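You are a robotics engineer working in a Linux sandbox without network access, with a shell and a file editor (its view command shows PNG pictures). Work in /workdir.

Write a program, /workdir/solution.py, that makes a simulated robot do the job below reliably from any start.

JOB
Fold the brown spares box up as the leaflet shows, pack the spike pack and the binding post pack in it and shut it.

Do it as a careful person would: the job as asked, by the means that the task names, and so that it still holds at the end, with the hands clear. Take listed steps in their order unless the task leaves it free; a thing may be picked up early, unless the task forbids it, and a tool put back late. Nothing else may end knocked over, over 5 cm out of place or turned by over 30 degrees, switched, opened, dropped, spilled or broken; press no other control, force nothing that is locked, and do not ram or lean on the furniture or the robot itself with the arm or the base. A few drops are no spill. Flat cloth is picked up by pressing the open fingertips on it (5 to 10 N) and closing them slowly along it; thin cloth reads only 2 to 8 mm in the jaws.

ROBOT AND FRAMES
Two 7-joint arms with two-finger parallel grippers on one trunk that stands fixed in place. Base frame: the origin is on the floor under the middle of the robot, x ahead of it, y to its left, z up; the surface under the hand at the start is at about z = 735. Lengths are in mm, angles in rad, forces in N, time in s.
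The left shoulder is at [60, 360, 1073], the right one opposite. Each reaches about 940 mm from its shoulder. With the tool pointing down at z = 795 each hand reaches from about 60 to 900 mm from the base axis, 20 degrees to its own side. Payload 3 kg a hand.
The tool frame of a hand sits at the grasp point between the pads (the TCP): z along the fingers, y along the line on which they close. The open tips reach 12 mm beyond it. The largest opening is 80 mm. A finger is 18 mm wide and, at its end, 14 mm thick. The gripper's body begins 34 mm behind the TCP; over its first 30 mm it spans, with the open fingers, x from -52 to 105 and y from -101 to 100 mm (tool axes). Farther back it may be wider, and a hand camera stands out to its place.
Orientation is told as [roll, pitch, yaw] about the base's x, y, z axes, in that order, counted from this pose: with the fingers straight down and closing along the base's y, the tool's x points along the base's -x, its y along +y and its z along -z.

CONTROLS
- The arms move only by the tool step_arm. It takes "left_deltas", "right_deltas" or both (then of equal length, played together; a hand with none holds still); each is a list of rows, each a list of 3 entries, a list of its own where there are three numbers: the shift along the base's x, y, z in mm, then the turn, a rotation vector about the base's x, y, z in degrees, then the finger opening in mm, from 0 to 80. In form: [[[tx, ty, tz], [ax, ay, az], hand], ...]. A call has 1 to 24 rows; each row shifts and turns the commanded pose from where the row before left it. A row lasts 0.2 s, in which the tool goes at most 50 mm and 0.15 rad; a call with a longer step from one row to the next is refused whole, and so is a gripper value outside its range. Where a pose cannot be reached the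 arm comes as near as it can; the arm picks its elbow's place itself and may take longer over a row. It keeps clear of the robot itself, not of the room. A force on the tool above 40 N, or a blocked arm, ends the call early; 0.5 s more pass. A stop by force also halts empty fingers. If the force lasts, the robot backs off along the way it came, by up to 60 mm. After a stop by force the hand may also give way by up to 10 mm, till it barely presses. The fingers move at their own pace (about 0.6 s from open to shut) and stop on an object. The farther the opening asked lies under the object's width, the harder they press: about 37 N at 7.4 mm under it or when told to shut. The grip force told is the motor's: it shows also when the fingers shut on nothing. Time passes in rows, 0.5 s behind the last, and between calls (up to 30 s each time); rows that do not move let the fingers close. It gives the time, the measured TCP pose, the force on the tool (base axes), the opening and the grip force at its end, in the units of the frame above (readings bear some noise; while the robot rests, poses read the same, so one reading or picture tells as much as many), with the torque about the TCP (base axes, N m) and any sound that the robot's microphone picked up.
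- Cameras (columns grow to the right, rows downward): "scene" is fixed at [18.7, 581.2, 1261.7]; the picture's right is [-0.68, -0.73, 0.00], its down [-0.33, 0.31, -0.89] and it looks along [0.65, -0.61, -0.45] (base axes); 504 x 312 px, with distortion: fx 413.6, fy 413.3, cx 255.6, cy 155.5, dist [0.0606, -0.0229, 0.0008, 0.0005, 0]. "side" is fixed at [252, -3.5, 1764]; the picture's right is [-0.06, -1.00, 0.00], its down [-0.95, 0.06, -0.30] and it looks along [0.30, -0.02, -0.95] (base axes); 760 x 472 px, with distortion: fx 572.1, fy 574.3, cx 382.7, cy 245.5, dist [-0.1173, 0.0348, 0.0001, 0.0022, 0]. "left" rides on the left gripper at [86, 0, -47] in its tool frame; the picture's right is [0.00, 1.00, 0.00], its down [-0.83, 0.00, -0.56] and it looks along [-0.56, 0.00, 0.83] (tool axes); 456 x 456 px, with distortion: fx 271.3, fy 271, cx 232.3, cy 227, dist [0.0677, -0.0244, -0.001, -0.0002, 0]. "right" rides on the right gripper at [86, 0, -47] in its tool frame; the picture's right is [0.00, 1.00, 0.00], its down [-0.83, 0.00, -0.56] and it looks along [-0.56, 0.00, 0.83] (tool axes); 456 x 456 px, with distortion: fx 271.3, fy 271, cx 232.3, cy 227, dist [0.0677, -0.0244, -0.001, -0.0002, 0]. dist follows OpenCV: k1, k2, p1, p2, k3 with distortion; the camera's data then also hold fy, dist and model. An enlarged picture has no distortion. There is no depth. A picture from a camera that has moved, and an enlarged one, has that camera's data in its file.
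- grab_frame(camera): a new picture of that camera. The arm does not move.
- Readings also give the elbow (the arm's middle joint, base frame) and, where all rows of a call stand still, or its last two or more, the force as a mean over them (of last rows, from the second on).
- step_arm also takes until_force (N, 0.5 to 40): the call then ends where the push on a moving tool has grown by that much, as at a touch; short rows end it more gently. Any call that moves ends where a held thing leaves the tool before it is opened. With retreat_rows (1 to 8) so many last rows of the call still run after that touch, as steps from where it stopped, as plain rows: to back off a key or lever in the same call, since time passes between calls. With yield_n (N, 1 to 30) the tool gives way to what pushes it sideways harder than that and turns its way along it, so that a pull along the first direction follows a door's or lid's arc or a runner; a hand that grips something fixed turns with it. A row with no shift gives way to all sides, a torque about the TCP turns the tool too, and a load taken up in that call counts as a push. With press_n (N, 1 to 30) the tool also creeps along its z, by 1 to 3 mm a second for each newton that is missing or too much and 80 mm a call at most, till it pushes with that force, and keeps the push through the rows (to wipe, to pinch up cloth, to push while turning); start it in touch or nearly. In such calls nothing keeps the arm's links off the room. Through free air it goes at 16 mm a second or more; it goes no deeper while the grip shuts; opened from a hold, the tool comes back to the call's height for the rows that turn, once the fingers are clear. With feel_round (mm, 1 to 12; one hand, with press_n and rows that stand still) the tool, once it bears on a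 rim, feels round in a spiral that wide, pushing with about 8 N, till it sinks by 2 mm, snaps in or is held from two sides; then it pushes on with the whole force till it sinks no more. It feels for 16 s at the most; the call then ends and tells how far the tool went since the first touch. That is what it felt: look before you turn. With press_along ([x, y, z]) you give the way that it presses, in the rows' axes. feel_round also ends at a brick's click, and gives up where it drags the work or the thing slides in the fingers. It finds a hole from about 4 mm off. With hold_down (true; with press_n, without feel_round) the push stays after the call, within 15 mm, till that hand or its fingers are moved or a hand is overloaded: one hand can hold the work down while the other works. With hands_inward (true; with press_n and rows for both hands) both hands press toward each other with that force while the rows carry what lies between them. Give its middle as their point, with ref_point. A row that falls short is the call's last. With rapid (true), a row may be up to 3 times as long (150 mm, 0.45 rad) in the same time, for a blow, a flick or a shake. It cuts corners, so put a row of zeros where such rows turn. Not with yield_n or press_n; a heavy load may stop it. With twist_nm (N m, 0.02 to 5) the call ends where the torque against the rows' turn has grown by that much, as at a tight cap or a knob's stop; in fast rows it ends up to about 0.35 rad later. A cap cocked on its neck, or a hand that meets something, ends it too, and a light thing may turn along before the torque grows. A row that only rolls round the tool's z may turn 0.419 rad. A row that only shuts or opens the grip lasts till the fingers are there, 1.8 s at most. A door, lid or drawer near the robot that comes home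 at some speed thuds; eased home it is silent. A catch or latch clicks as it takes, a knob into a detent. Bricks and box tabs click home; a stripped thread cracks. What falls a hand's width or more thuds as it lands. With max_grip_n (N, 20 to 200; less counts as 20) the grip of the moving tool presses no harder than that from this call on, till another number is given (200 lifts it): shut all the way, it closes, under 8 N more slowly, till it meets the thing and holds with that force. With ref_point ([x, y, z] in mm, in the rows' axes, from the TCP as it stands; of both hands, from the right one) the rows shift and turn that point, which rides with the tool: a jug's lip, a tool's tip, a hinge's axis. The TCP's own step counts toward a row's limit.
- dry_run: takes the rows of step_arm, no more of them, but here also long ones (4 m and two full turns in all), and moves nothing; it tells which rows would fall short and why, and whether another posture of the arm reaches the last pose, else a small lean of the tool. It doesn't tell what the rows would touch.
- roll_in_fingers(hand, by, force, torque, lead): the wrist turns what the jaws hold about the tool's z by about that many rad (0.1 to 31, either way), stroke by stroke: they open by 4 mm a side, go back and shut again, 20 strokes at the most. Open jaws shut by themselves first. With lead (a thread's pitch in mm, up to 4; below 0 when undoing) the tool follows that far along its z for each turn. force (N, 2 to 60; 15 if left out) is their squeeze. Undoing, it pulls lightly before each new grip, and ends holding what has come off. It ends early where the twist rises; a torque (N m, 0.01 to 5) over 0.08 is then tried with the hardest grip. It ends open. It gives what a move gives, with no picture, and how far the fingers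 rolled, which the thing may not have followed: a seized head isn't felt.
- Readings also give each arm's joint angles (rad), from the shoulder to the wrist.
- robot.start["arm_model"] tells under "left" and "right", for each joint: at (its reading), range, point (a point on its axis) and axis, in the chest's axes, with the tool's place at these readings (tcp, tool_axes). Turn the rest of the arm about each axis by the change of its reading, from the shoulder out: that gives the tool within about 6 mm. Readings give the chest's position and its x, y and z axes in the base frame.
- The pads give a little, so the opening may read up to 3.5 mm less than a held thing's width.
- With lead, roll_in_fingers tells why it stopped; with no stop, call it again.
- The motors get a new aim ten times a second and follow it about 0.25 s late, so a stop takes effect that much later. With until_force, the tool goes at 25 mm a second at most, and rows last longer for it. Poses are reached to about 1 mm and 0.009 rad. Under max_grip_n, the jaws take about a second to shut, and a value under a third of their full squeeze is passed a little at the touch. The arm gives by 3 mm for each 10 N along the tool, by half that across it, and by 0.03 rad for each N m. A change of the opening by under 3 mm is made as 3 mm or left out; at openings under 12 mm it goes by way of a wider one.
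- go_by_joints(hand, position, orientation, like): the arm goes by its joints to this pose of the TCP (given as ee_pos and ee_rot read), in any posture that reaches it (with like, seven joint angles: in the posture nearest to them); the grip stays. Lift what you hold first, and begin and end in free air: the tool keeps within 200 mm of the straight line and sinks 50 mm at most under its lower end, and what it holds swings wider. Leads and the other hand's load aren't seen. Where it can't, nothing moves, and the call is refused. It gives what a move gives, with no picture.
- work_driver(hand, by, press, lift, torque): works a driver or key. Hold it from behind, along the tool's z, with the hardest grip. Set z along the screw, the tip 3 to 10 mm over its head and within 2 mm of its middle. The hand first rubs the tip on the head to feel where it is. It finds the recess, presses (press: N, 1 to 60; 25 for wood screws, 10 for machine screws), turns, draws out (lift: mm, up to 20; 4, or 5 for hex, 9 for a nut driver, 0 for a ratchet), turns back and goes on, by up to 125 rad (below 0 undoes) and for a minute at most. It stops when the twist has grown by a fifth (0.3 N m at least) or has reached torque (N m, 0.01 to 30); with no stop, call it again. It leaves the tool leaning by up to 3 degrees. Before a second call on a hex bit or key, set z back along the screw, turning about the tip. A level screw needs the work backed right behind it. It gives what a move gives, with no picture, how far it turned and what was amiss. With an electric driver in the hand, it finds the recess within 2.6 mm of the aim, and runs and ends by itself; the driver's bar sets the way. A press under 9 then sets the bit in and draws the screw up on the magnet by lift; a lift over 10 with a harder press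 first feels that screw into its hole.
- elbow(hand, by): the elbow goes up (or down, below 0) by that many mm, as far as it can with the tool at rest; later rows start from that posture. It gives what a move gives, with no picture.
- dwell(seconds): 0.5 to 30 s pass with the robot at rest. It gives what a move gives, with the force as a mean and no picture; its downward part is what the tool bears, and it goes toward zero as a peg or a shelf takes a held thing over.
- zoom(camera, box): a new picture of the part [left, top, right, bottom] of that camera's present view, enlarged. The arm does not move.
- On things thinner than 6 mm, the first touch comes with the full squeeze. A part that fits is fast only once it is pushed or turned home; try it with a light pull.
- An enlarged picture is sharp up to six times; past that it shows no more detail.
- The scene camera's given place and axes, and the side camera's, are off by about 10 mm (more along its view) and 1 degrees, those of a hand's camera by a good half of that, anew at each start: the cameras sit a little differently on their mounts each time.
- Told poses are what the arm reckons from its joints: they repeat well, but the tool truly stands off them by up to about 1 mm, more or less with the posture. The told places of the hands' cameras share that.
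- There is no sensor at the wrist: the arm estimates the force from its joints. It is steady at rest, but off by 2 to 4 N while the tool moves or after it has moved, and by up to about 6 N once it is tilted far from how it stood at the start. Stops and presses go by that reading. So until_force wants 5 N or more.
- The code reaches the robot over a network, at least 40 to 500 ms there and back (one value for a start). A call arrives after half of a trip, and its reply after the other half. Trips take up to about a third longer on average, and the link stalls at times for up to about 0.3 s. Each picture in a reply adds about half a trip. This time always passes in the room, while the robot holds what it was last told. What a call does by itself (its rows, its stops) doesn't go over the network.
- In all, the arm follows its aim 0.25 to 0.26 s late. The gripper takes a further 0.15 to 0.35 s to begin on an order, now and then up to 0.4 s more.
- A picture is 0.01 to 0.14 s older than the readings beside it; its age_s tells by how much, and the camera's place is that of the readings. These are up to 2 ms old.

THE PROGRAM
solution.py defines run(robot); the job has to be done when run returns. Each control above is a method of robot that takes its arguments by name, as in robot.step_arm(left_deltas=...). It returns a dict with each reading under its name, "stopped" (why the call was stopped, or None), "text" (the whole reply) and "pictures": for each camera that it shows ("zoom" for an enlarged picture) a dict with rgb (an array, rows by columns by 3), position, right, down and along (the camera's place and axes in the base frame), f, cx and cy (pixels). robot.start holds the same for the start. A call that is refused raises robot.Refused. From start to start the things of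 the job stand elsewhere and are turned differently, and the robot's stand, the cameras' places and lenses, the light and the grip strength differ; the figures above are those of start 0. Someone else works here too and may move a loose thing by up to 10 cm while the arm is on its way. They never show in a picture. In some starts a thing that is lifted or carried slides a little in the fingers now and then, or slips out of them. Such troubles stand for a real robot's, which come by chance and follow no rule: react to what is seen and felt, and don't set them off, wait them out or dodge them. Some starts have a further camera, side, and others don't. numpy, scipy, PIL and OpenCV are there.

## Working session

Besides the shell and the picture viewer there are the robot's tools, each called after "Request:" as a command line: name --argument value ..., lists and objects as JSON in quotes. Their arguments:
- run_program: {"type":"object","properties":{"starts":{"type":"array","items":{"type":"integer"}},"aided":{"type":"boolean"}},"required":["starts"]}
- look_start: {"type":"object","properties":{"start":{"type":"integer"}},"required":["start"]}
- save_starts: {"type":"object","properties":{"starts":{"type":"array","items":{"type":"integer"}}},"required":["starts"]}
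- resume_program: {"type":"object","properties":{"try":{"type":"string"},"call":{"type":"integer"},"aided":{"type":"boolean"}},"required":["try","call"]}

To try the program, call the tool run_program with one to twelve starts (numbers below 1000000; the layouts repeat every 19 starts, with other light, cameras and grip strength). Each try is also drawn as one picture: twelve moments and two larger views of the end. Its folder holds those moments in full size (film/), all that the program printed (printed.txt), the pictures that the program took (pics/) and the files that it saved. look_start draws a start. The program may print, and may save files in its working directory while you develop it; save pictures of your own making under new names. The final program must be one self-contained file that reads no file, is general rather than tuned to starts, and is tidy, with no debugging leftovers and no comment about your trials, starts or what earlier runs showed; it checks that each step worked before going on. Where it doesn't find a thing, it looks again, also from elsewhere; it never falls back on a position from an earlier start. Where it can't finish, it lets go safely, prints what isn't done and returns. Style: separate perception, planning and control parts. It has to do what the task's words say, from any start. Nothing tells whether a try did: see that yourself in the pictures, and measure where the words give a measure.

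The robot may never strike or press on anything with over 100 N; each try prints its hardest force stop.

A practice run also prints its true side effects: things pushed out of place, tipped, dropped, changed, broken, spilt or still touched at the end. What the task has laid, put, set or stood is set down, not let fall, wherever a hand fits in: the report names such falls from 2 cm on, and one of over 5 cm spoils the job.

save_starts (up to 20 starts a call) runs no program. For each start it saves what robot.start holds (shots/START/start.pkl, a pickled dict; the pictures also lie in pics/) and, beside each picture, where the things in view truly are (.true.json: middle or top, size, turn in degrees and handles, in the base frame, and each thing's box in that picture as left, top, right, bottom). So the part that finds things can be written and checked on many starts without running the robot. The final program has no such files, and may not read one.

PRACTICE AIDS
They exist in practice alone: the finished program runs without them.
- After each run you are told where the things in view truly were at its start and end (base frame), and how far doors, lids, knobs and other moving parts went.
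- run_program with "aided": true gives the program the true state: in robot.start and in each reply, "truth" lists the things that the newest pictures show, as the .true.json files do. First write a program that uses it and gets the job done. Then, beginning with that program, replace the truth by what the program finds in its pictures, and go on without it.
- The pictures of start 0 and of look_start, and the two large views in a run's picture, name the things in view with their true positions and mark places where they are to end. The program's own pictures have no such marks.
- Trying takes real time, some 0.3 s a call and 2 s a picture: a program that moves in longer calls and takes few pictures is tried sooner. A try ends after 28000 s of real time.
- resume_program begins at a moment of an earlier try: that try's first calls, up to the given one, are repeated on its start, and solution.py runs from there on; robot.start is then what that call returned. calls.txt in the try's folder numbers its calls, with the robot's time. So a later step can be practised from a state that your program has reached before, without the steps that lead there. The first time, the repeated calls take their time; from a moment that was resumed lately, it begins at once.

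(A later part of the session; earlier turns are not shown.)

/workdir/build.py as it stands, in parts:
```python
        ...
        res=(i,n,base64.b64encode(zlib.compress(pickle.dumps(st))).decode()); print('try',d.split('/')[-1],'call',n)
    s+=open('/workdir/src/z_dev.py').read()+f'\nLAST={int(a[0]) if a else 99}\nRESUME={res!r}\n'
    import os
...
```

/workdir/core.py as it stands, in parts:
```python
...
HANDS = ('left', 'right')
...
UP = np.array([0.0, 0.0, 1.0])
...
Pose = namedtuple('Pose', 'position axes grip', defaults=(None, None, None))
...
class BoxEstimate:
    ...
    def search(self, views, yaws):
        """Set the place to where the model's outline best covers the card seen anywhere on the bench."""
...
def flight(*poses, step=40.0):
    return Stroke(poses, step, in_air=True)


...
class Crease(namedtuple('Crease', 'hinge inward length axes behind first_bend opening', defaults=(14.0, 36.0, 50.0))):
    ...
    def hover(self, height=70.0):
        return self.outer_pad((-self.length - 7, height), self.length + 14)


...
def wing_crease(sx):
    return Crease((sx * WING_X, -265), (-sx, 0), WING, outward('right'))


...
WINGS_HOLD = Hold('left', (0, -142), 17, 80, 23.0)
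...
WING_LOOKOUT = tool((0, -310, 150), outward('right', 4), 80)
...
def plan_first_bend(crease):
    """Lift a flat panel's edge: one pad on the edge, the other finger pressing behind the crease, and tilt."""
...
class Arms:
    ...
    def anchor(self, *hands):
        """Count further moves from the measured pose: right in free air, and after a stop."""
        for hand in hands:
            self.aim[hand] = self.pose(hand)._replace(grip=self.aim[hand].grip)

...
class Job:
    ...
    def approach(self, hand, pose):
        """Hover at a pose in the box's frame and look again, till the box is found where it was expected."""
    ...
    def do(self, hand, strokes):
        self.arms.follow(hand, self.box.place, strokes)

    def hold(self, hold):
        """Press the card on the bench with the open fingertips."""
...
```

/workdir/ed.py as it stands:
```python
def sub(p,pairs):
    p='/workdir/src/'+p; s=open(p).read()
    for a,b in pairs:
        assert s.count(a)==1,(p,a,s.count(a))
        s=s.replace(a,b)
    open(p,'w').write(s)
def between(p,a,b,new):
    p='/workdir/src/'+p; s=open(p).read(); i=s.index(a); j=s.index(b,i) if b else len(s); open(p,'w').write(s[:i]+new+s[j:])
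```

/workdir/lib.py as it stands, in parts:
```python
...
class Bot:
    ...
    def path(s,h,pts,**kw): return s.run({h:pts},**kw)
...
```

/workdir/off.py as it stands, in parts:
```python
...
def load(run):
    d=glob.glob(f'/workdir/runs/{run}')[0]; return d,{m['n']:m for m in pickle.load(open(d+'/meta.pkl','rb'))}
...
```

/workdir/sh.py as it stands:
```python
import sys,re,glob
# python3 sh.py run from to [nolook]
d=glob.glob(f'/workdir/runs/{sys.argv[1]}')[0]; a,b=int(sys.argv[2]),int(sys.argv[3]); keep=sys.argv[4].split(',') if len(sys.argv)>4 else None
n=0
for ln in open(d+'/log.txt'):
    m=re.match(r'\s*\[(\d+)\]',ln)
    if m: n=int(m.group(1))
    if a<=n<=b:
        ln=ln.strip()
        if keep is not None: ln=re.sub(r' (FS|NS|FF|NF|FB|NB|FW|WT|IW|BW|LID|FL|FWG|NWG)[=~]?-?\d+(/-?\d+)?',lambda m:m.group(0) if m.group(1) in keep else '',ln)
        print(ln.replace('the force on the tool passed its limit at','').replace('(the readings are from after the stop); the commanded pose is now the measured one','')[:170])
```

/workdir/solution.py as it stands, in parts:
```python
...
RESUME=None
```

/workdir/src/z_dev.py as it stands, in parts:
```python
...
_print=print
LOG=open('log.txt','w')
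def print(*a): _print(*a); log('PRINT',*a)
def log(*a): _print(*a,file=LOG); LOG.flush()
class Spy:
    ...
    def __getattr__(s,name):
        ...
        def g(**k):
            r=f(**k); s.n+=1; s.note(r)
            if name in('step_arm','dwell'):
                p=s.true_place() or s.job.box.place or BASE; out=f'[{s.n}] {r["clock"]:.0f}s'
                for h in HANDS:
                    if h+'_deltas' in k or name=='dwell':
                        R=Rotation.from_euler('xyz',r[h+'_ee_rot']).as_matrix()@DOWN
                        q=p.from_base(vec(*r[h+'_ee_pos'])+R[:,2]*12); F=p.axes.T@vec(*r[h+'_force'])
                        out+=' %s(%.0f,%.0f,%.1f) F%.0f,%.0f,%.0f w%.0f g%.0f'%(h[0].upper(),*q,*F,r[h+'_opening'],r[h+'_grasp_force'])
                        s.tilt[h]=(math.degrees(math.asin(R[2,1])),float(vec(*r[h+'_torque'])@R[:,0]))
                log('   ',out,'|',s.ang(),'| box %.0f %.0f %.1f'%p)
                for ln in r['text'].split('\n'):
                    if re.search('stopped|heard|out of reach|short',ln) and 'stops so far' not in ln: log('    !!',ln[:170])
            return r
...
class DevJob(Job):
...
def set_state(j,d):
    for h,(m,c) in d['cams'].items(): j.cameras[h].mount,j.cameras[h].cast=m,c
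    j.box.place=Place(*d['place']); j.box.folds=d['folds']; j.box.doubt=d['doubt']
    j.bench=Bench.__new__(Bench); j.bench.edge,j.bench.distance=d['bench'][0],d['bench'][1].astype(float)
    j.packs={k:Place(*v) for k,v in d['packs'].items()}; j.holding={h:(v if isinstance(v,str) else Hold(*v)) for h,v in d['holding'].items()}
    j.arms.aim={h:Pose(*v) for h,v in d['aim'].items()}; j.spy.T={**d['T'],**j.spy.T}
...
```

```bash
cd /workdir && cat > s7.py <<'E'
import sys,re,glob
for d in sorted(sum([glob.glob(f'/workdir/runs/{a}*') for a in sys.argv[1:]],[])):
    try: T=open(d+'/log.txt').read()
    except: continue
    if '==== 7' not in T: continue
    S=T.split('==== 7')[1].split('==== 8')[0].split('\n')
    def g(l,ks): 
        a=dict((k,v) for k,v in re.findall(r'(\w+)[=~](-?\d+)',l)); return ' '.join(k+a.get(k,'0') for k in ks)
    L=[l for l in S if '| box' in l]
    top=[l for l in L if re.search(r'R\(\S+,2[01]\d\.\d\) .* w[23] ',l)]
    push=[l for l in L if re.search(r'R\(\S+,-[34]\d,14\d\.\d\)',l)]
    print(d.split('/')[-1],g(L[0],['FB','NB']),'| top',g(top[0],['LID','FL','FB']) if top else '','| push',g(push[0],['LID','FB']) if push else '','| end',g(L[-1],['BW','LID','FB','NB']))
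E
python3 s7.py 066 067 068 070; python3 sh.py 070_start11 91 122 FB,NB,FS,NS | cut -c1-110
```

```text
066_start1 FB86 NB86 | top LID20 FL53 FB87 | push LID35 FB87 | end BW42 LID16 FB87 NB87
066_start4 FB86 NB86 | top LID24 FL52 FB86 | push LID34 FB86 | end BW36 LID16 FB86 NB87
066_start6 FB86 NB84 | top LID35 FL49 FB86 | push LID35 FB86 | end BW36 LID16 FB86 NB85
067_start1 FB86 NB87 | top LID21 FL53 FB86 | push LID35 FB86 | end BW35 LID15 FB86 NB87
067_start2 FB86 NB86 | top LID28 FL51 FB86 | push LID34 FB86 | end BW35 LID14 FB86 NB86
067_start3 FB85 NB86 | top LID29 FL50 FB85 | push LID35 FB85 | end BW34 LID15 FB85 NB86
067_start5 FB86 NB86 | top LID28 FL50 FB87 | push LID35 FB86 | end BW35 LID14 FB86 NB86
068_start1 FB84 NB87 | top LID20 FL53 FB87 | push LID35 FB87 | end BW35 LID15 FB85 NB87
068_start10 FB87 NB85 | top LID25 FL52 FB87 | push LID35 FB87 | end BW36 LID14 FB88 NB86
068_start7 FB86 NB87 | top LID27 FL50 FB87 | push LID35 FB87 | end BW35 LID14 FB86 NB87
068_start8 FB86 NB86 | top LID24 FL52 FB86 | push LID34 FB86 | end BW35 LID14 FB86 NB86
068_start9 FB86 NB87 | top LID27 FL51 FB87 | push LID35 FB87 | end BW35 LID15 FB86 NB87
070_start11 FB85 NB85 | top LID47 FL47 FB85 | push LID86 FB146 | end BW21 LID45 FB87 NB88
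070_start12 FB86 NB87 | top LID22 FL52 FB86 | push LID35 FB90 | end BW36 LID15 FB86 NB87
070_start13 FB84 NB85 | top LID24 FL52 FB87 | push LID34 FB90 | end BW38 LID14 FB86 NB86
070_start14 FB86 NB85 | top LID32 FL50 FB86 | push LID35 FB90 | end BW35 LID16 FB87 NB86
070_start7 FB85 NB86 | top LID25 FL52 FB85 | push LID35 FB90 | end BW36 LID14 FB86 NB86
[91] LOOK r at 581 -141 1.3 err -0.1 -0.7 -0.3 q 0.92 0.92 FS92/91 NS95/94 FB-24/-26 NB-33/-35
[91] end of step at 581 -141 1.3 err -0.1 -0.7 -0.3 q  FS92/91 NS95/94 FB-24/-26 NB-33/-35
==== 3 fold the ears in call 91
[92] 172s R(109,-117,109.8) F1,-3,0 w64 g0 | FS=91 NS=94 FB=-26 NB=-35 | box 581 -141 1.6
[93] LOOK r at 580 -139 1.3 err -0.7 1.3 -0.3 q 0.95 FS92/91 NS95/94 FB-25/-26 NB-33/-35
[94] 174s R(109,-116,17.2) F1,-1,2 w64 g0 | FS=91 NS=94 FB=-26 NB=-35 | box 581 -141 1.6
[95] 178s R(29,-90,16.8) F2,-8,1 w48 g1 | FS=92 NS=94 FB=106 NB=-35 | box 581 -141 1.6
[96] 181s R(96,-149,16.5) F1,-2,0 w48 g0 | FS=92 NS=94 FB=52 NB~-35 | box 581 -141 1.6
[97] 184s R(81,-58,16.0) F1,-4,1 w48 g0 | FS=90 NS=94 FB=136 NB=-35 | box 581 -141 1.5
[98] 186s R(81,-59,16.3) F1,-2,2 w28 g0 | FS=88 NS=94 FB=145 NB=-35 | box 581 -141 1.5
[99] 194s L(-1,163,3.6) F0,1,19 w70 g0 R(81,-59,16.3) F1,-2,2 w28 g0 | FS=88 NS=94 FB=145 NB=-35 | box 581 -14
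[100] 196s R(81,-58,16.6) F1,-3,1 w48 g0 | FS=87 NS=94 FB=136 NB=-35 | box 581 -141 1.5
[101] 199s R(81,-105,79.9) F1,-1,0 w48 g0 | FS=86 NS=94 FB=86 NB=-35 | box 581 -141 1.5
[102] 200s R(81,-105,110.2) F1,-1,-0 w48 g0 | FS=86 NS=94 FB=86 NB=-35 | box 581 -141 1.5
[103] 201s R(-2,-223,189.2) F2,-1,-0 w80 g0 | FS=86 NS=94 FB~86 NB~-35 | box 581 -141 1.4
[104] LOOK r at 580 -141 1.2 err -0.4 -0.7 -0.2 q 0.95 0.95 FS86/86 NS95/94 FB86/86 NB-33/-35
[105] 203s R(-110,-117,110.9) F2,-4,0 w64 g0 | FS=86 NS=94 FB=86 NB=-35 | box 581 -141 1.4
[106] LOOK r at 581 -141 1.4 err -0.1 -0.2 0.0 q 0.93 FS86/86 NS94/94 FB86/86 NB-34/-35
[107] 205s R(-109,-116,16.6) F1,-2,1 w64 g0 | FS=86 NS=94 FB=86 NB=-35 | box 581 -141 1.4
[108] 209s R(-30,-94,17.3) F-1,-11,3 w48 g1 | FS=86 NS=92 FB=86 NB=92 | box 581 -141 1.4
[109] 212s R(-98,-150,17.2) F3,-1,-1 w48 g0 | FS=86 NS=92 FB=86 NB=45 | box 581 -140 1.4
[110] 216s R(-82,-61,17.2) F1,-3,1 w48 g0 | FS=86 NS=91 FB=86 NB=136 | box 581 -140 1.4
[111] 217s R(-82,-61,17.2) F2,-3,1 w28 g0 | FS=86 NS=87 FB=86 NB=144 | box 581 -140 1.4
[112] 226s L(-1,163,3.6) F-0,1,20 w70 g0 R(-82,-61,17.2) F2,-3,1 w28 g0 | FS=86 NS=87 FB=86 NB=144 | box 581 -
[113] 227s R(-82,-61,17.4) F1,-3,1 w48 g0 | FS=86 NS=87 FB=86 NB=134 | box 581 -140 1.4
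[114] 230s R(-83,-107,80.2) F1,-1,-1 w48 g0 | FS=86 NS=86 FB=86 NB=85 | box 581 -140 1.4
[115] 231s R(-82,-108,110.0) F2,-2,-0 w48 g0 | FS=86 NS=86 FB=86 NB=85 | box 581 -140 1.4
[116] 233s R(1,-224,189.2) F1,-1,1 w80 g0 | FS=86 NS=86 FB~86 NB~85 | box 581 -140 1.4
[117] LOOK r at 580 -141 1.2 err -0.2 -0.5 -0.2 q 0.94 0.94 FS86/86 NS87/86 FB86/86 NB86/85
[118] 236s R(-0,-127,104.7) F2,-1,-0 w80 g0 | FS=86 NS=86 FB=86 NB=85 | box 581 -140 1.4
[119] LOOK r at 580 -141 1.2 err -0.6 -0.6 -0.1 q 0.87 FS86/86 NS86/86 FB85/86 NB86/85
[120] 237s R(-1,-126,12.5) F-1,-2,-0 w80 g0 | FS~86 NS=86 FB=86 NB=85 | box 581 -140 1.4
[121] 240s R(-1,-126,4.1) F-2,-1,18 w79 g0 | FS~86 NS=86 FB=86 NB=85 | box 581 -140 1.4
[122] 242s L(-2,163,4.0) F0,0,-0 w80 g0 | FS~86 NS=86 FB=86 NB=85 | box 581 -140 1.4
```

```bash
cd /workdir && python3 sh.py 070_start15 283 345 FWG,NWG,BW,LID | cut -c1-130
```

```text
[283] 640s L(24,83,13.6) F0,1,17 w9 g21 R(1,-274,37.0) F-3,-3,3 w50 g1 | | box 493 -142 0.0
[284] 643s R(1,-319,71.6) F-2,0,-0 w50 g0 | | box 493 -142 0.0
[285] 645s R(1,-319,109.6) F-1,0,2 w50 g0 | | box 493 -142 0.0
[286] 646s R(1,-324,130.0) F-2,-0,0 w57 g0 | | box 493 -142 -0.0
[287] LOOK r at 493 -142 0.0 err -0.4 0.3 0.0 q 0.97 0.97
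[287] end of step at 493 -142 0.0 err -0.4 0.3 0.0 q 
==== 6 crease the wings call 287
[288] 650s R(0,-309,150.6) F-0,1,0 w80 g0 | | box 493 -142 -0.0
[289] 653s L(23,84,13.4) F-0,1,-1 w33 g0 | | box 493 -142 -0.0
[290] 654s L(23,84,89.9) F3,-1,-2 w33 g0 | | box 493 -142 0.0
[291] 655s L(24,84,89.8) F3,-0,-3 w33 g0 | | box 493 -142 0.0
[292] 659s L(-1,-142,106.0) F1,0,-0 w80 g0 | | box 493 -142 -0.0
[293] LOOK l at 494 -143 -0.0 err 0.7 -0.8 0.0 q 0.96
[294] 661s L(0,-143,14.5) F1,1,-0 w80 g0 | | box 493 -142 -0.0
[295] 664s L(0,-142,5.4) F-1,3,24 w80 g0 | | box 493 -142 0.0
[296] 665s R(-110,-265,100.4) F-1,-1,2 w58 g0 | | box 493 -142 0.1
[297] LOOK r at 495 -143 -0.2 err 1.7 -0.3 -0.4 q 0.92
[298] 668s R(-106,-264,8.4) F-1,1,2 w58 g0 | | box 493 -142 0.1
[299] 670s R(-101,-265,2.2) F-3,-1,3 w58 g0 | | box 493 -142 0.1
[300] 671s R(-101,-265,1.8) F-6,0,16 w58 g1 | | box 493 -142 0.1
[301] 673s R(-102,-265,1.8) F-6,0,14 w55 g8 | | box 493 -142 0.1
[302] 678s R(-97,-265,15.5) F-6,-4,7 w49 g0 | | box 494 -142 0.1
[303] 680s R(-109,-265,22.4) F1,-1,1 w50 g0 | | box 494 -142 0.1
[304] 682s R(-109,-265,22.3) F1,-0,2 w72 g0 | | box 494 -142 0.1
[305] 684s R(-110,-265,69.9) F-2,-0,2 w58 g0 | | box 494 -142 0.1
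[306] LOOK r at 495 -143 -0.0 err 1.2 -0.5 -0.2 q 0.94 NWG1/0
[307] 686s R(-110,-265,110.7) F-1,-1,1 w58 g0 | | box 494 -142 0.1
[308] 688s R(0,-310,150.0) F-1,-0,1 w80 g0 | | box 494 -142 0.1
[309] LOOK r at 494 -143 0.1 err 0.7 -0.1 -0.1 q 0.99 0.99 NWG0/0
[310] 690s R(0,-310,149.6) F0,1,1 w80 g0 | | box 494 -142 0.1
[311] 691s R(-109,-265,100.0) F0,-0,1 w58 g0 | | box 494 -142 0.2
[312] LOOK r at 495 -143 -0.1 err 1.8 -0.5 -0.3 q 0.91 NWG0/0
[313] 694s R(-106,-265,9.0) F-0,1,3 w58 g0 | | box 494 -143 0.2
[314] 696s R(-102,-264,2.0) F-2,-0,5 w58 g0 | | box 494 -143 0.2
[315] 697s R(-101,-264,1.8) F-6,1,14 w58 g0 | | box 494 -143 0.2
[316] 699s R(-102,-265,1.7) F-7,2,17 w56 g9 | | box 494 -143 0.2
[317] 701s R(-104,-265,3.3) F-4,0,1 w53 g0 | | box 491 -139 1.8
!! stopped in row 2 (left hand):  48 N (the readings are from after the stop) (forearm on the other arm); the commanded pose is no
PRINT creasing the near wing: stopped in row 2 (left hand):  48 N (the readings are from after the stop) (forearm on the other arm
[318] 703s R(-106,-264,108.6) F-0,-0,-0 w48 g0 | | box 491 -141 1.9
[319] 704s R(-106,-264,109.0) F0,-1,-0 w48 g0 | | box 491 -141 1.9
[320] 706s L(0,-143,6.0) F2,-0,4 w80 g0 | | box 491 -142 1.8
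[321] 708s L(1,-143,89.5) F0,-0,-0 w80 g0 | | box 491 -142 1.8
[322] 710s L(0,-143,111.0) F2,1,0 w80 g0 | | box 491 -142 1.8
[323] 710s R(-106,-263,110.2) F-1,-0,0 w48 g0 | | box 491 -142 1.8
[324] 713s R(-6,-310,150.1) F-0,1,0 w80 g0 | | box 491 -142 1.8
[325] LOOK r at 492 -142 1.6 err 0.8 0.2 -0.2 q 0.95 0.95 NWG-0/0
[326] 715s R(-0,-310,150.1) F-2,1,0 w80 g0 | | box 491 -142 1.8
[327] 716s L(-0,-142,105.5) F2,1,0 w80 g0 | | box 491 -142 1.8
[328] LOOK l at 491 -143 1.8 err 0.4 -0.5 -0.1 q 0.93 NWG-1/0
[329] 718s L(1,-143,13.1) F0,0,-0 w80 g0 | | box 491 -142 1.8
[330] 721s L(0,-141,5.5) F-1,3,25 w80 g0 | | box 491 -142 1.8
[331] 724s R(-108,-265,100.9) F-0,0,2 w57 g0 | | box 491 -142 1.8
[332] LOOK r at 492 -143 1.5 err 1.7 -0.5 -0.3 q 0.91 NWG-0/0
[333] 726s R(-107,-265,8.5) F-1,0,1 w57 g0 | | box 491 -142 1.8
[334] 728s R(-101,-265,2.0) F-5,2,5 w58 g1 | | box 491 -142 1.8
[335] 729s R(-101,-265,1.8) F-8,1,13 w58 g1 | | box 491 -142 1.8
[336] 731s R(-102,-265,2.0) F-11,1,13 w55 g7 | | box 491 -142 1.9
[337] 736s R(-102,-265,2.0) F-13,0,12 w54 g11 | | box 491 -142 1.9
[338] 738s R(-113,-264,7.1) F-0,-1,-0 w50 g0 | | box 491 -142 2.2
[339] 740s R(-113,-264,7.4) F0,-1,0 w72 g0 | | box 491 -142 2.1
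[340] 741s R(-113,-264,57.3) F-0,2,1 w57 g0 | | box 491 -142 2.1
[341] LOOK r at 491 -143 2.0 err 0.7 -0.2 -0.1 q 0.98 NWG3/1
[342] 743s R(-114,-264,110.1) F-2,-0,1 w57 g0 | | box 491 -143 2.1
[343] 745s R(1,-310,150.2) F-1,1,1 w80 g0 | | box 491 -143 2.1
[344] LOOK r at 491 -142 2.2 err 0.5 0.2 0.0 q 0.95 0.95 NWG3/1
[345] 746s R(0,-310,149.6) F0,1,1 w80 g0 | | box 491 -143 2.1
```

```bash
cd /workdir && ls runs/070_start15/film; python3 sh.py 070_start15 346 389 FWG,NWG,BW,LID | grep -v LOOK | cut -c1-130; sed -n '315,318p;336,338p' runs/070_start15/calls.txt | cut -c1-300; python3 - <<'E'
import pickle
s=pickle.load(open('/workdir/shots/0/start.pkl','rb')) if __import__('os').path.exists('/workdir/shots/0/start.pkl') else None
print(s and s['arm_model'])
E
```

```text
00_0s.png
01_36s.png
02_63s.png
03_103s.png
04_136s.png
05_192s.png
06_245s.png
07_345s.png
08_438s.png
09_602s.png
10_715s.png
11_825s.png
[346] 748s R(-108,-265,100.6) F0,-0,0 w58 g0 | | box 491 -143 2.1
[348] 750s R(-107,-264,8.5) F0,-1,2 w58 g0 | | box 491 -143 2.1
[349] 752s R(-101,-265,1.9) F-6,2,2 w58 g0 | | box 491 -143 2.1
[350] 753s R(-101,-265,1.6) F-7,1,13 w59 g2 | | box 491 -143 2.1
[351] 755s R(-102,-265,1.8) F-8,-0,13 w55 g6 | | box 491 -143 2.1
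[352] 760s R(-102,-265,1.8) F-12,-0,13 w54 g10 | | box 491 -143 2.2
[353] 762s R(-113,-265,6.7) F-0,-2,0 w50 g0 | | box 491 -142 2.2
[354] 764s R(-112,-264,7.1) F0,-0,0 w72 g0 | | box 491 -142 2.2
[355] 765s R(-112,-265,57.4) F-3,1,0 w57 g0 | | box 491 -143 2.2
[357] 767s R(-112,-265,110.4) F-2,1,1 w57 g0 | | box 491 -143 2.2
[358] 769s R(0,-311,150.2) F-2,0,1 w80 g0 | | box 491 -143 2.2
[360] 771s R(1,-309,149.3) F-1,-0,3 w80 g0 | | box 491 -143 2.2
[361] 772s R(-108,-265,100.8) F-0,-1,2 w58 g0 | | box 491 -143 2.2
[363] 775s R(-106,-265,7.9) F-0,1,1 w58 g0 | | box 491 -143 2.2
[364] 777s R(-101,-265,2.2) F-4,2,3 w58 g0 | | box 491 -143 2.2
[365] 778s R(-101,-265,1.9) F-8,3,13 w58 g0 | | box 491 -143 2.2
[366] 780s R(-102,-265,1.9) F-8,2,13 w55 g7 | | box 491 -143 2.2
[367] 785s R(-102,-265,1.8) F-11,4,14 w54 g11 | | box 491 -143 2.2
[368] 787s R(-113,-264,6.5) F-0,0,2 w49 g0 | | box 491 -142 2.3
[369] 788s R(-113,-264,6.7) F0,0,2 w71 g0 | | box 491 -142 2.3
[370] 790s R(-114,-264,56.9) F-2,0,-1 w58 g0 | | box 491 -142 2.3
[372] 792s R(-114,-264,110.8) F-2,1,0 w58 g0 | | box 491 -142 2.3
[373] 794s R(1,-310,150.5) F-2,1,1 w80 g0 | | box 491 -143 2.3
[375] 795s R(1,-310,149.5) F0,1,1 w80 g0 | | box 491 -143 2.3
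[376] 797s R(-109,-265,99.8) F0,0,1 w58 g0 | | box 491 -143 2.3
[378] 799s R(-106,-264,9.0) F-1,0,3 w58 g0 | | box 491 -143 2.3
[379] 801s R(-101,-265,2.3) F-6,1,5 w58 g1 | | box 491 -143 2.3
[380] 802s R(-101,-265,2.0) F-7,-0,14 w58 g1 | | box 491 -143 2.3
[381] 804s R(-102,-266,1.9) F-9,-2,14 w56 g8 | | box 491 -143 2.3
[382] 809s R(-102,-266,1.8) F-13,-0,14 w54 g12 | | box 491 -143 2.3
[383] 811s R(-113,-265,6.2) F1,3,-1 w49 g0 | | box 490 -142 2.5
[384] 813s R(-113,-265,6.4) F2,2,-1 w71 g0 | | box 490 -142 2.5
[385] 814s R(-112,-265,56.6) F1,1,-2 w58 g0 | | box 490 -142 2.5
[387] 816s R(-113,-265,110.1) F-2,1,0 w58 g0 | | box 490 -142 2.5
[388] 819s R(0,-310,150.7) F-1,-0,1 w80 g0 | | box 490 -142 2.5
PRINT FAILED in 6 crease the wings: creasing the near wing: no success in 6 tries
315 697.4 s step_arm
316 699.4 s step_arm
317 701.3 s step_arm
318 703.1 s step_arm
336 731.0 s step_arm
337 735.9 s step_arm
338 737.9 s step_arm
{'left': {'at': [0.05411, -0.1124, 0.04957, 2.41082, 0.00733, 0.84317, 0.09844], 'range': [[-2.86234, 2.86234], [-1.72788, 1.72788], [-2.86234, 2.86234], [0.10472, 3.03687], [-2.86234, 2.86234], [-0.57596, 3.12414], [-3.64774, 2.07694]], 'point': [[60.0, 360.0, 0.0], [60.0, 360.0, 0.0], [24.6, 361.9, 314.0], [106.2, 353.4, 323.2], [446.0, 319.2, 129.4], [446.0, 319.2, 129.4], [533.6, 310.6, 22.4]], 'axis': [[0.0, 0.0, -1.0], [0.0541, 0.9985, 0.0], [0.1119, -0.0061, -0.9937], [0.1032, 0.9946, 0.0055], [-0.743, 0.0734, 0.6652], [0.0983, 0.9952, 0.0001], [0.0001, -0.0001, 1.0]], 'slides': [False, False, False, False, False, False, False], 'tcp': [533.6, 310.6, -77.6], 'tool_axes': [[-1.0, 0.0, 0.0001], [0.0, 1.0, 0.0001], [-0.0001, 0.0001, -1.0]]}, 'right': {'at': [0.18029, -0.21485, 0.1213, 2.37871, 0.03124, 0.97564, 0.28135], 'range': [[-2.86234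, 2.86234], [-1.72788, 1.72788], [-2.86234, 2.86234], [0.10472, 3.03687], [-2.86234, 2.86234], [-0.57596, 3.12414], [-3.64774, 2.07694]], 'point': [[60.0, -360.0, 0.0], [60.0, -360.0, 0.0], [-6.3, -372.1, 308.7], [70.7, -347.9, 326.2], [419.9, -244.3, 179.4], [419.9, -244.3, 179.4], [504.5, -219.8, 72.5]], 'axis': [[0.0, 0.0, 1.0], [-0.1793, 0.9838, 0.0], [-0.2097, -0.0382, 0.977], [-0.2943, 0.9554, -0.0258], [0.7959, 0.23, -0.5601], [-0.2776, 0.9607, 0.0001], [0.0006, 0.0003, -1.0]], 'slides': [False, False, False, False, False, False, False], 'tcp': [504.6, -219.8, -27.5], 'tool_axes': [[-1.0, 0.0001, -0.0006], [0.0001, 1.0, 0.0003], [0.0006, 0.0003, -1.0]]}}
```

View /workdir/runs/070_start15/film.png

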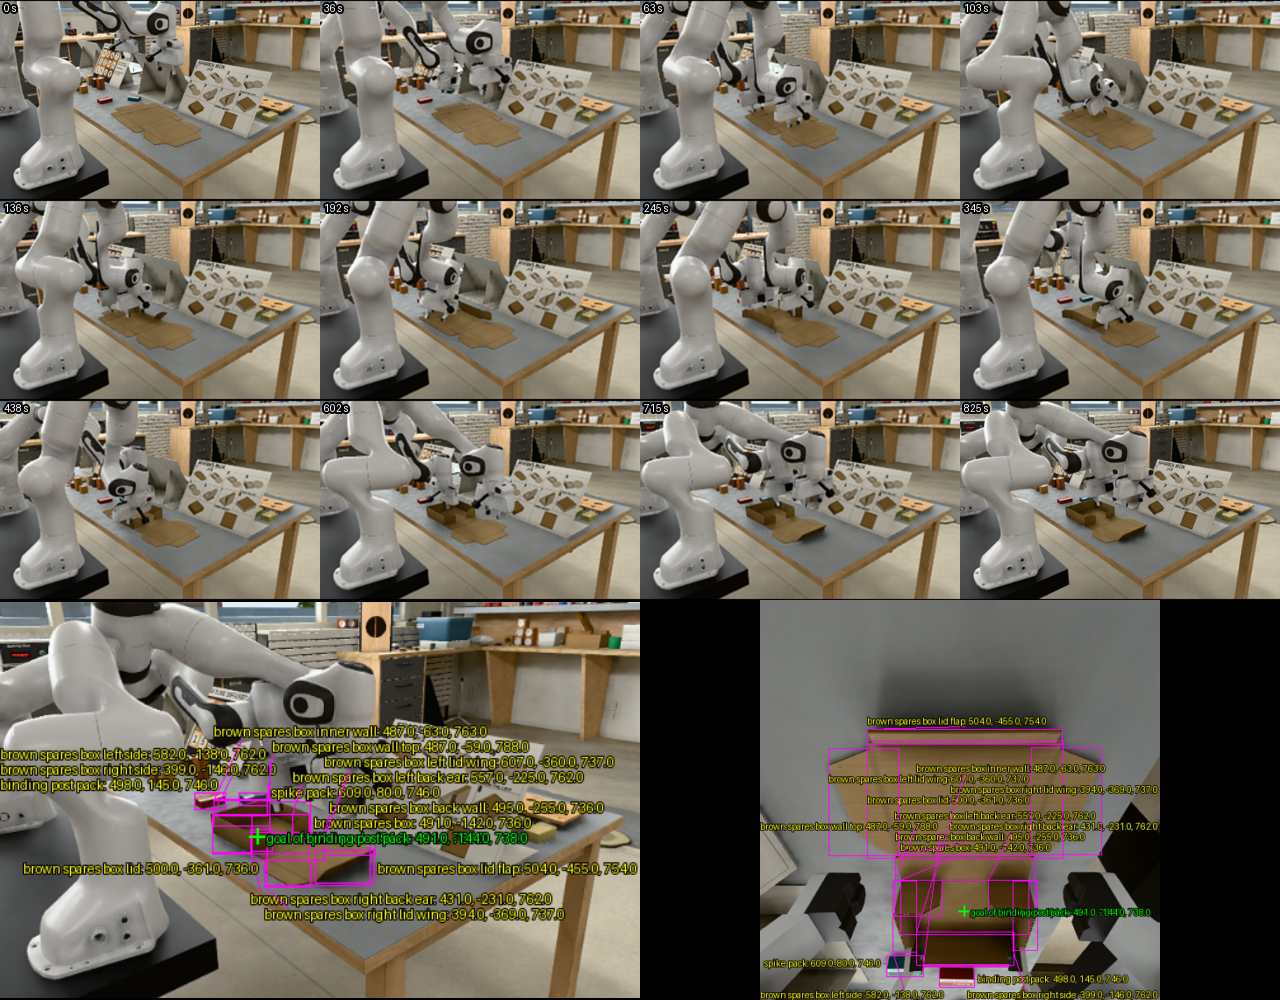

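```bash
cd /workdir && cat build.py && python3 - <<'E'
from ed import *
sub('src/z_dev.py',[("""                    if re.search('stopped|heard|out of reach|short',ln) and 'stops so far' not in ln: log('    !!',ln[:170])""",
"""                    if re.search('stopped|heard|out of reach|short|clear of|near as|other arm|limit of|joint limit',ln) and 'stops so far' not in ln: log('    !!',ln[:200])
                JL.write(f"{s.n} "+' '.join(h[0]+str(r[h+'_elbow'])+str(r[h+'_joint angles']) for h in HANDS)+'\\n'); JL.flush()
                TX.write(f"==== {s.n}\\n"+r['text']+'\\n'); TX.flush()"""),
("LOG=open('log.txt','w')","LOG=open('log.txt','w'); JL=open('joints.txt','w'); TX=open('texts.txt','w')")])
E
python3 - <<'E'
import pickle
s=pickle.load(open('/workdir/shots/0/start.pkl','rb'))
print([k for k in s])
E
```

```text
"""python3 build.py final | dev [last] | resume RUN STEP [last]"""
import sys,pickle,zlib,base64,glob
parts=['a_model','b_see','c_plan','d_ctl','e_job']
s=''.join(open(f'/workdir/src/{p}.py').read().rstrip('\n')+'\n\n\n' for p in parts).rstrip('\n')+'\n'
open('/workdir/core.py','w').write(s)
mode=sys.argv[1]
if mode!='final':
    res=None; a=sys.argv[2:]
    if mode=='resume':
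        d=glob.glob(f'/workdir/runs/{a[0]}*')[0]; i,n,st=pickle.load(open(f'{d}/state{a[1]}.pkl','rb')); a=a[2:]
        res=(i,n,base64.b64encode(zlib.compress(pickle.dumps(st))).decode()); print('try',d.split('/')[-1],'call',n)
    s+=open('/workdir/src/z_dev.py').read()+f'\nLAST={int(a[0]) if a else 99}\nRESUME={res!r}\n'
    import os
    if os.path.exists('/workdir/src/zz_extra.py'): s+=open('/workdir/src/zz_extra.py').read()
open('/workdir/solution.py','w').write(s); compile(s,'solution.py','exec')
['stopped', 'text', 'clock', 'left_ee_pos', 'left_ee_rot', 'left_force', 'left_torque', 'left_opening', 'left_grasp_force', 'left_joint angles', 'left_elbow', 'right_ee_pos', 'right_ee_rot', 'right_force', 'right_torque', 'right_opening', 'right_grasp_force', 'right_joint angles', 'right_elbow', 'chest position', 'chest axes', 'pictures', 'arm_model']Traceback (most recent call last):
  File "<stdin>", line 2, in <module>
  File "/workdir/ed.py", line 2, in sub
    p='/workdir/src/'+p; s=open(p).read()
                           ~~~~^^^
FileNotFoundError: [Errno 2] No such file or directory: '/workdir/src/src/z_dev.py'
```

```bash
cd /workdir && python3 - <<'E'
from ed import *
sub('z_dev.py',[("""                    if re.search('stopped|heard|out of reach|short',ln) and 'stops so far' not in ln: log('    !!',ln[:170])""",
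"""                    if re.search('stopped|heard|out of reach|short|clear of|near as|other arm|limit of|joint limit',ln) and 'stops so far' not in ln: log('    !!',ln[:200])
                JL.write(f"{s.n} "+' '.join(h[0]+str(r[h+'_elbow'])+str(r[h+'_joint angles']) for h in HANDS)+'\\n'); JL.flush()
                TX.write(f"==== {s.n}\\n"+r['text']+'\\n'); TX.flush()"""),
("LOG=open('log.txt','w')","LOG=open('log.txt','w'); JL=open('joints.txt','w'); TX=open('texts.txt','w')"),
("if name in('step_arm','dwell'):","if name in('step_arm','dwell','elbow','go_by_joints'):"),
("if h+'_deltas' in k or name=='dwell':","if h+'_deltas' in k or name!='step_arm':")])
E
cat > src/zz_extra.py <<'E'

def run(robot):
    import zlib
    spy=Spy(robot,RESUME[1]); spy.start=spy.dwell(seconds=.5) if 0 else spy.start
    if 'left_ee_pos' not in spy.start: spy.start=robot.dwell(seconds=.5); spy.n+=1
    j=DevJob(spy); set_state(j,pickle.loads(zlib.decompress(base64.b64decode(RESUME[2]))))
    def J(tag):
        r=j.arms.reading; log('J',tag,*[f"{h[0]} {r[h+'_elbow']} {r[h+'_joint angles']}" for h in HANDS])
    J('start'); j.do('right',[flight(WING_LOOKOUT)]); J('lookout'); j.hold(WINGS_HOLD); J('hold')
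    c=wing_crease(-1); S=plan_first_bend(c); top=S[4].poses[-1]
    j.approach('right',c.hover(100)); J('hover')
    def air(tag):
        j.do('right',[flight(Pose(top.position+40*UP,top.axes))]); J('tilted '+tag); j.do('right',[flight(c.hover(100))]); J('hover '+tag)
    try:
        air('0')
        for by in (60,-60):
            j.arms.reading=spy.elbow(hand='right',by=by); J(f'elbow {by}'); j.arms.anchor('right'); air(str(by))
    except (Trouble,robot.Refused) as e: log('TROUBLE',e)
E
python3 build.py resume 070_start15 6
```

```text
try 070_start15 call 287
```

Request:
resume_program --try "070_start15" --call 287 --aided true

```text
start 15: the program ran to its end; ended at 680 s after 17 calls; force stops 0; side effects: spares box back is still touched; picture: runs/071_start15/film.png
truly, at the start (base frame, mm): brown spares box middle [550.0, -196.0, 736.0], turned 175.0 degrees; spike pack middle [649.0, 53.0, 746.0], turned -62.0 degrees; brown spares box inside top [550.0, -198.0, 738.0], turned 175.0 degrees; binding post pack middle [498.0, 145.0, 746.0], turned -2.0 degrees; brown spares box back wall middle [540.0, -308.0, 736.0], turned to -0.0 degrees (shut 90.0, open 0.0); leaflet middle [811.0, 0.0, 868.0], turned 90.0 degrees; brown spares box left back ear middle [656.0, -318.0, 736.0], turned to 0.0 degrees (shut 90.0, open 0.0); brown spares box lid middle [529.0, -414.0, 736.0], turned to 0.0 degrees (shut 90.0, open 0.0); brown spares box left lid wing middle [636.0, -428.0, 736.0], turned to 0.0 degrees (shut 90.0, open 0.0); brown spares box left side middle [667.0, -207.0, 736.0], turned to 0.0 degrees (shut 90.0, open 0.0); brown spares box inner wall middle [566.0, -27.0, 736.0], turned to -0.0 degrees (shut 90.0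, open 0.0); brown spares box right back ear middle [423.0, -296.0, 736.0], turned to 0.0 degrees (shut 90.0, open 0.0); brown spares box right lid wing middle [423.0, -408.0, 736.0], turned to 0.0 degrees (shut 90.0, open 0.0); brown spares box wall top middle [563.0, -55.0, 736.0], turned to -0.0 degrees (shut 90.0, open 0.0); leaflet middle [818.0, -463.0, 868.0], turned -89.0 degrees; brown spares box right side middle [433.0, -185.0, 736.0], turned to 0.0 degrees (shut 90.0, open 0.0)
truly, at the end (base frame, mm): brown spares box middle [494.0, -142.0, 736.0], turned 180.0 degrees; spike pack middle [609.0, 80.0, 746.0], turned 0.0 degrees; brown spares box inside top [494.0, -144.0, 738.0], turned 180.0 degrees; binding post pack middle [498.0, 145.0, 746.0], turned -2.0 degrees; brown spares box back wall middle [494.0, -255.0, 736.0], turned to -0.1 degrees (shut 90.0, open 0.0); brown spares box lid middle [494.0, -362.0, 737.0], turned to 0.7 degrees (shut 90.0, open 0.0); brown spares box right back ear middle [431.0, -228.0, 762.0], turned to 84.8 degrees (shut 90.0, open 0.0); brown spares box left back ear middle [557.0, -228.0, 762.0], turned to 85.5 degrees (shut 90.0, open 0.0); brown spares box right lid wing middle [387.0, -365.0, 737.0], turned to 0.1 degrees (shut 90.0, open 0.0); brown spares box left lid wing middle [601.0, -365.0, 737.0], turned to 0.1 degrees (shut 90.0, open 0.0); brown spares box lid flap middle [494.0, -455.0, 755.0], turned to 54.9 degrees (shut 90.0, open 0.0); brown spares box right side middle [402.0, -142.0, 762.0], turned to 89.9 degrees (shut 90.0, open 0.0); brown spares box left side middle [585.0, -142.0, 762.0], turned to 90.1 degrees (shut 90.0, open 0.0); brown spares box inner wall middle [494.0, -63.0, 763.0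], turned to 91.2 degrees (shut 90.0, open 0.0); brown spares box wall top middle [494.0, -59.0, 788.0], turned to 88.0 degrees (shut 90.0, open 0.0); brown spares box front wall middle [494.0, -55.0, 762.0], turned to 89.4 degrees (shut 90.0, open 0.0)
truly, parts that move: brown spares box back wall turns from 90 (shut) to 0 (open) degrees: -0 at the start, -0.4 to 0.2 on the way, -0.1 at the end; brown spares box left back ear turns from 90 (shut) to 0 (open) degrees: 0 at the start, -50.9 to 144.8 on the way, 85.5 at the end; brown spares box lid turns from 90 (shut) to 0 (open) degrees: 0 at the start, -0.1 to 0.7 on the way, 0.7 at the end; brown spares box left lid wing turns from 90 (shut) to 0 (open) degrees: 0 at the start, 0 to 0.1 on the way, 0.1 at the end; brown spares box left side turns from 90 (shut) to 0 (open) degrees: 0 at the start, 0 to 154.5 on the way, 90.1 at the end; brown spares box inner wall turns from 90 (shut) to 0 (open) degrees: -0 at the start, -0.2 to 108.3 on the way, 91.2 at the end; brown spares box right back ear turns from 90 (shut) to 0 (open) degrees: 0 at the start, -58.2 to 142.9 on the way, 84.8 at the end; brown spares box right lid wing turns from 90 (shut) to 0 (open) degrees: 0 at the start, 0 to 0.2 on the way, 0.1 at the end
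```

```bash
cd /workdir; grep -E "^J|TROUBLE|!!" runs/071_start15/log.txt; tail -30 runs/071_start15/texts.txt | cut -c1-400
```

```text
J start l [300.0, 227.1, 1250.8] [0.408, 0.752, 0.333, 1.888, -0.447, 0.579, 1.037] r [199.1, -187.2, 1313.0] [-1.871, -0.67, 1.719, 2.501, 0.998, 0.815, -0.937]
J lookout l [300.0, 227.1, 1250.8] [0.408, 0.752, 0.332, 1.888, -0.445, 0.578, 1.037] r [164.9, -288.1, 1374.1] [-1.834, -0.288, 1.658, 2.545, 0.588, 0.675, -2.234]
J hold l [322.0, 170.1, 1119.0] [0.469, 1.225, 0.663, 1.292, -0.7, 0.614, -0.349] r [164.0, -288.0, 1373.9] [-1.829, -0.288, 1.655, 2.545, 0.59, 0.674, -2.227]
J hover l [322.0, 170.1, 1119.0] [0.469, 1.225, 0.663, 1.29, -0.7, 0.614, -0.351] r [116.0, -252.9, 1376.9] [-1.316, -0.332, 1.393, 2.896, 0.843, 0.44, -2.288]
J tilted 0 l [322.0, 170.1, 1119.0] [0.469, 1.225, 0.663, 1.29, -0.698, 0.614, -0.351] r [203.9, -233.1, 1337.0] [-2.023, -0.473, 2.037, 2.616, 0.602, 0.784, -2.119]
J hover 0 l [322.0, 170.1, 1119.0] [0.469, 1.225, 0.663, 1.292, -0.7, 0.613, -0.351] r [118.0, -267.9, 1380.8] [-1.293, -0.288, 1.354, 2.902, 0.785, 0.407, -2.25]
    !! right hand out of reach, approached as far as the arm can: row 1
J elbow 60 l [322.1, 170.1, 1118.0] [0.471, 1.227, 0.663, 1.288, -0.698, 0.616, -0.351] r [109.1, -355.1, 1395.9] [-0.417, -0.112, 0.305, 2.95, 0.12, 0.298, -1.789]
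J tilted 60 l [322.1, 170.1, 1118.0] [0.469, 1.227, 0.663, 1.29, -0.698, 0.613, -0.353] r [193.9, -397.1, 1368.0] [-0.447, 0.19, 0.298, 2.651, -0.171, 0.661, -1.557]
J hover 60 l [322.0, 170.0, 1118.9] [0.469, 1.225, 0.663, 1.292, -0.698, 0.611, -0.351] r [110.0, -353.9, 1396.0] [-0.431, -0.112, 0.321, 2.946, 0.15, 0.302, -1.819]
J elbow -60 l [322.0, 170.0, 1118.9] [0.469, 1.227, 0.663, 1.29, -0.698, 0.611, -0.353] r [112.9, -169.2, 1333.1] [-1.412, -0.611, 1.55, 2.848, 1.175, 0.675, -2.506]
J tilted -60 l [322.1, 169.8, 1118.1] [0.469, 1.227, 0.663, 1.288, -0.698, 0.613, -0.353] r [185.9, -451.9, 1359.9] [-1.037, 0.29, 0.836, 2.634, -0.421, 0.719, -1.375]
J hover -60 l [322.0, 170.0, 1118.9] [0.469, 1.225, 0.661, 1.29, -0.698, 0.611, -0.353] r [113.1, -315.1, 1392.2] [-1.011, -0.171, 0.995, 2.934, 0.457, 0.325, -2.023]
right_force: [0.4, 1.3, 3.2]
right_torque: [-0.3, -0.18, -0.09]
right_opening: 58.1
right_grasp_force: 0.1
right_joint angles: [-1.037, 0.29, 0.836, 2.634, -0.421, 0.719, -1.375]
right_elbow: [185.9, -451.9, 1359.9]
right joints allow a turn about the tool's z of: [3.665, -2.618]
chest position: [-0.9, 0.4, 1073.0]
chest axes: [[1.0, -0.0001, 0.0007], [0.0001, 1.0, -0.0004], [-0.0007, 0.0004, 1.0]]
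==== 304
clock: 679.6
left_ee_pos: [492.9, -281.3, 752.3]
left_ee_rot: [0.0, -0.305, -1.578]
left_force: [-2.5, 0.2, 23.4]
left_torque: [-0.05, -0.02, 0.08]
left_opening: 79.9
left_grasp_force: 0.1
left_joint angles: [0.469, 1.225, 0.661, 1.29, -0.698, 0.611, -0.353]
left_elbow: [322.0, 170.0, 1118.9]
right_ee_pos: [385.2, -407.9, 847.2]
right_ee_rot: [-0.009, 0.003, 1.564]
right_force: [-1.7, 0.3, 0.1]
right_torque: [0.19, -0.18, 0.07]
right_opening: 58.1
right_grasp_force: 0.1
right_joint angles: [-1.011, -0.171, 0.995, 2.934, 0.457, 0.325, -2.023]
right_elbow: [113.1, -315.1, 1392.2]
right joints allow a turn about the tool's z of: [4.538, -1.745]
chest position: [-0.7, 0.2, 1073.0]
chest axes: [[1.0, -0.0001, 0.0005], [0.0001, 1.0, -0.0002], [-0.0005, 0.0002, 1.0]]
```

```bash
cd /workdir && rm src/zz_extra.py && python3 build.py resume 070_start15 6 6
```

```text
try 070_start15 call 287
```

Request:
resume_program --try "070_start15" --call 287 --aided true

```text
start 15: the program ran to its end; ended at 819 s after 101 calls; force stops 0; side effects: none; picture: runs/072_start15/film.png
truly, at the start (base frame, mm): brown spares box middle [550.0, -196.0, 736.0], turned 175.0 degrees; spike pack middle [649.0, 53.0, 746.0], turned -62.0 degrees; brown spares box inside top [550.0, -198.0, 738.0], turned 175.0 degrees; binding post pack middle [498.0, 145.0, 746.0], turned -2.0 degrees; brown spares box back wall middle [540.0, -308.0, 736.0], turned to -0.0 degrees (shut 90.0, open 0.0); leaflet middle [811.0, 0.0, 868.0], turned 90.0 degrees; brown spares box left back ear middle [656.0, -318.0, 736.0], turned to 0.0 degrees (shut 90.0, open 0.0); brown spares box lid middle [529.0, -414.0, 736.0], turned to 0.0 degrees (shut 90.0, open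 0.0); brown spares box left lid wing middle [636.0, -428.0, 736.0], turned to 0.0 degrees (shut 90.0, open 0.0); brown spares box left side middle [667.0, -207.0, 736.0], turned to 0.0 degrees (shut 90.0, open 0.0); brown spares box inner wall middle [566.0, -27.0, 736.0], turned to -0.0 degrees (shut 90.0, open 0.0); brown spares box right back ear middle [423.0, -296.0, 736.0], turned to 0.0 degrees (shut 90.0, open 0.0); brown spares box right lid wing middle [423.0, -408.0, 736.0], turned to 0.0 degrees (shut 90.0, open 0.0); brown spares box wall top middle [563.0, -55.0, 736.0], turned to -0.0 degrees (shut 90.0, open 0.0); leaflet middle [818.0, -463.0, 868.0], turned -89.0 degrees; brown spares box right side middle [433.0, -185.0, 736.0], turned to 0.0 degrees (shut 90.0, open 0.0)
truly, at the end (base frame, mm): brown spares box middle [492.0, -141.0, 737.0], turned -178.0 degrees; spike pack middle [609.0, 80.0, 746.0], turned 0.0 degrees; brown spares box inside top [492.0, -143.0, 738.0], turned -178.0 degrees; binding post pack middle [498.0, 145.0, 746.0], turned -2.0 degrees; brown spares box back wall middle [495.0, -254.0, 737.0], turned to -0.0 degrees (shut 90.0, open 0.0); brown spares box right back ear middle [431.0, -229.0, 762.0], turned to 84.7 degrees (shut 90.0, open 0.0); brown spares box left back ear middle [558.0, -225.0, 762.0], turned to 85.4 degrees (shut 90.0, open 0.0); brown spares box lid flap middle [501.0, -454.0, 754.0], turned to 54.6 degrees (shut 90.0, open 0.0); brown spares box lid middle [498.0, -360.0, 736.0], turned to 0.0 degrees (shut 90.0, open 0.0); brown spares box right lid wing middle [392.0, -367.0, 737.0], turned to 1.3 degrees (shut 90.0, open 0.0); brown spares box left lid wing middle [605.0, -361.0, 737.0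], turned to 0.3 degrees (shut 90.0, open 0.0); brown spares box right side middle [400.0, -144.0, 762.0], turned to 89.9 degrees (shut 90.0, open 0.0); brown spares box left side middle [583.0, -139.0, 762.0], turned to 90.0 degrees (shut 90.0, open 0.0); brown spares box wall top middle [490.0, -58.0, 788.0], turned to 87.9 degrees (shut 90.0, open 0.0); brown spares box inner wall middle [490.0, -62.0, 763.0], turned to 91.3 degrees (shut 90.0, open 0.0); brown spares box right front ear middle [427.0, -60.0, 762.0], turned to 89.6 degrees (shut 90.0, open 0.0)
truly, parts that move: brown spares box back wall turns from 90 (shut) to 0 (open) degrees: -0 at the start, -0.1 to -0 on the way, -0 at the end; brown spares box left back ear turns from 90 (shut) to 0 (open) degrees: 0 at the start, 0 to 85.5 on the way, 85.4 at the end; brown spares box lid turns from 90 (shut) to 0 (open) degrees: 0 at the start, 0 to 0.9 on the way, 0 at the end; brown spares box left lid wing turns from 90 (shut) to 0 (open) degrees: 0 at the start, 0 to 0.3 on the way, 0.3 at the end; brown spares box left side turns from 90 (shut) to 0 (open) degrees: 0 at the start, 0 to 90.1 on the way, 90 at the end; brown spares box inner wall turns from 90 (shut) to 0 (open) degrees: -0 at the start, -0 to 91.7 on the way, 91.3 at the end; brown spares box right back ear turns from 90 (shut) to 0 (open) degrees: 0 at the start, 0 to 84.9 on the way, 84.7 at the end; brown spares box right lid wing turns from 90 (shut) to 0 (open) degrees: 0 at the start, 0 to 2.6 on the way, 1.3 at the end
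FAILED in 6 crease the wings: creasing the near wing: no success in 6 tries
```

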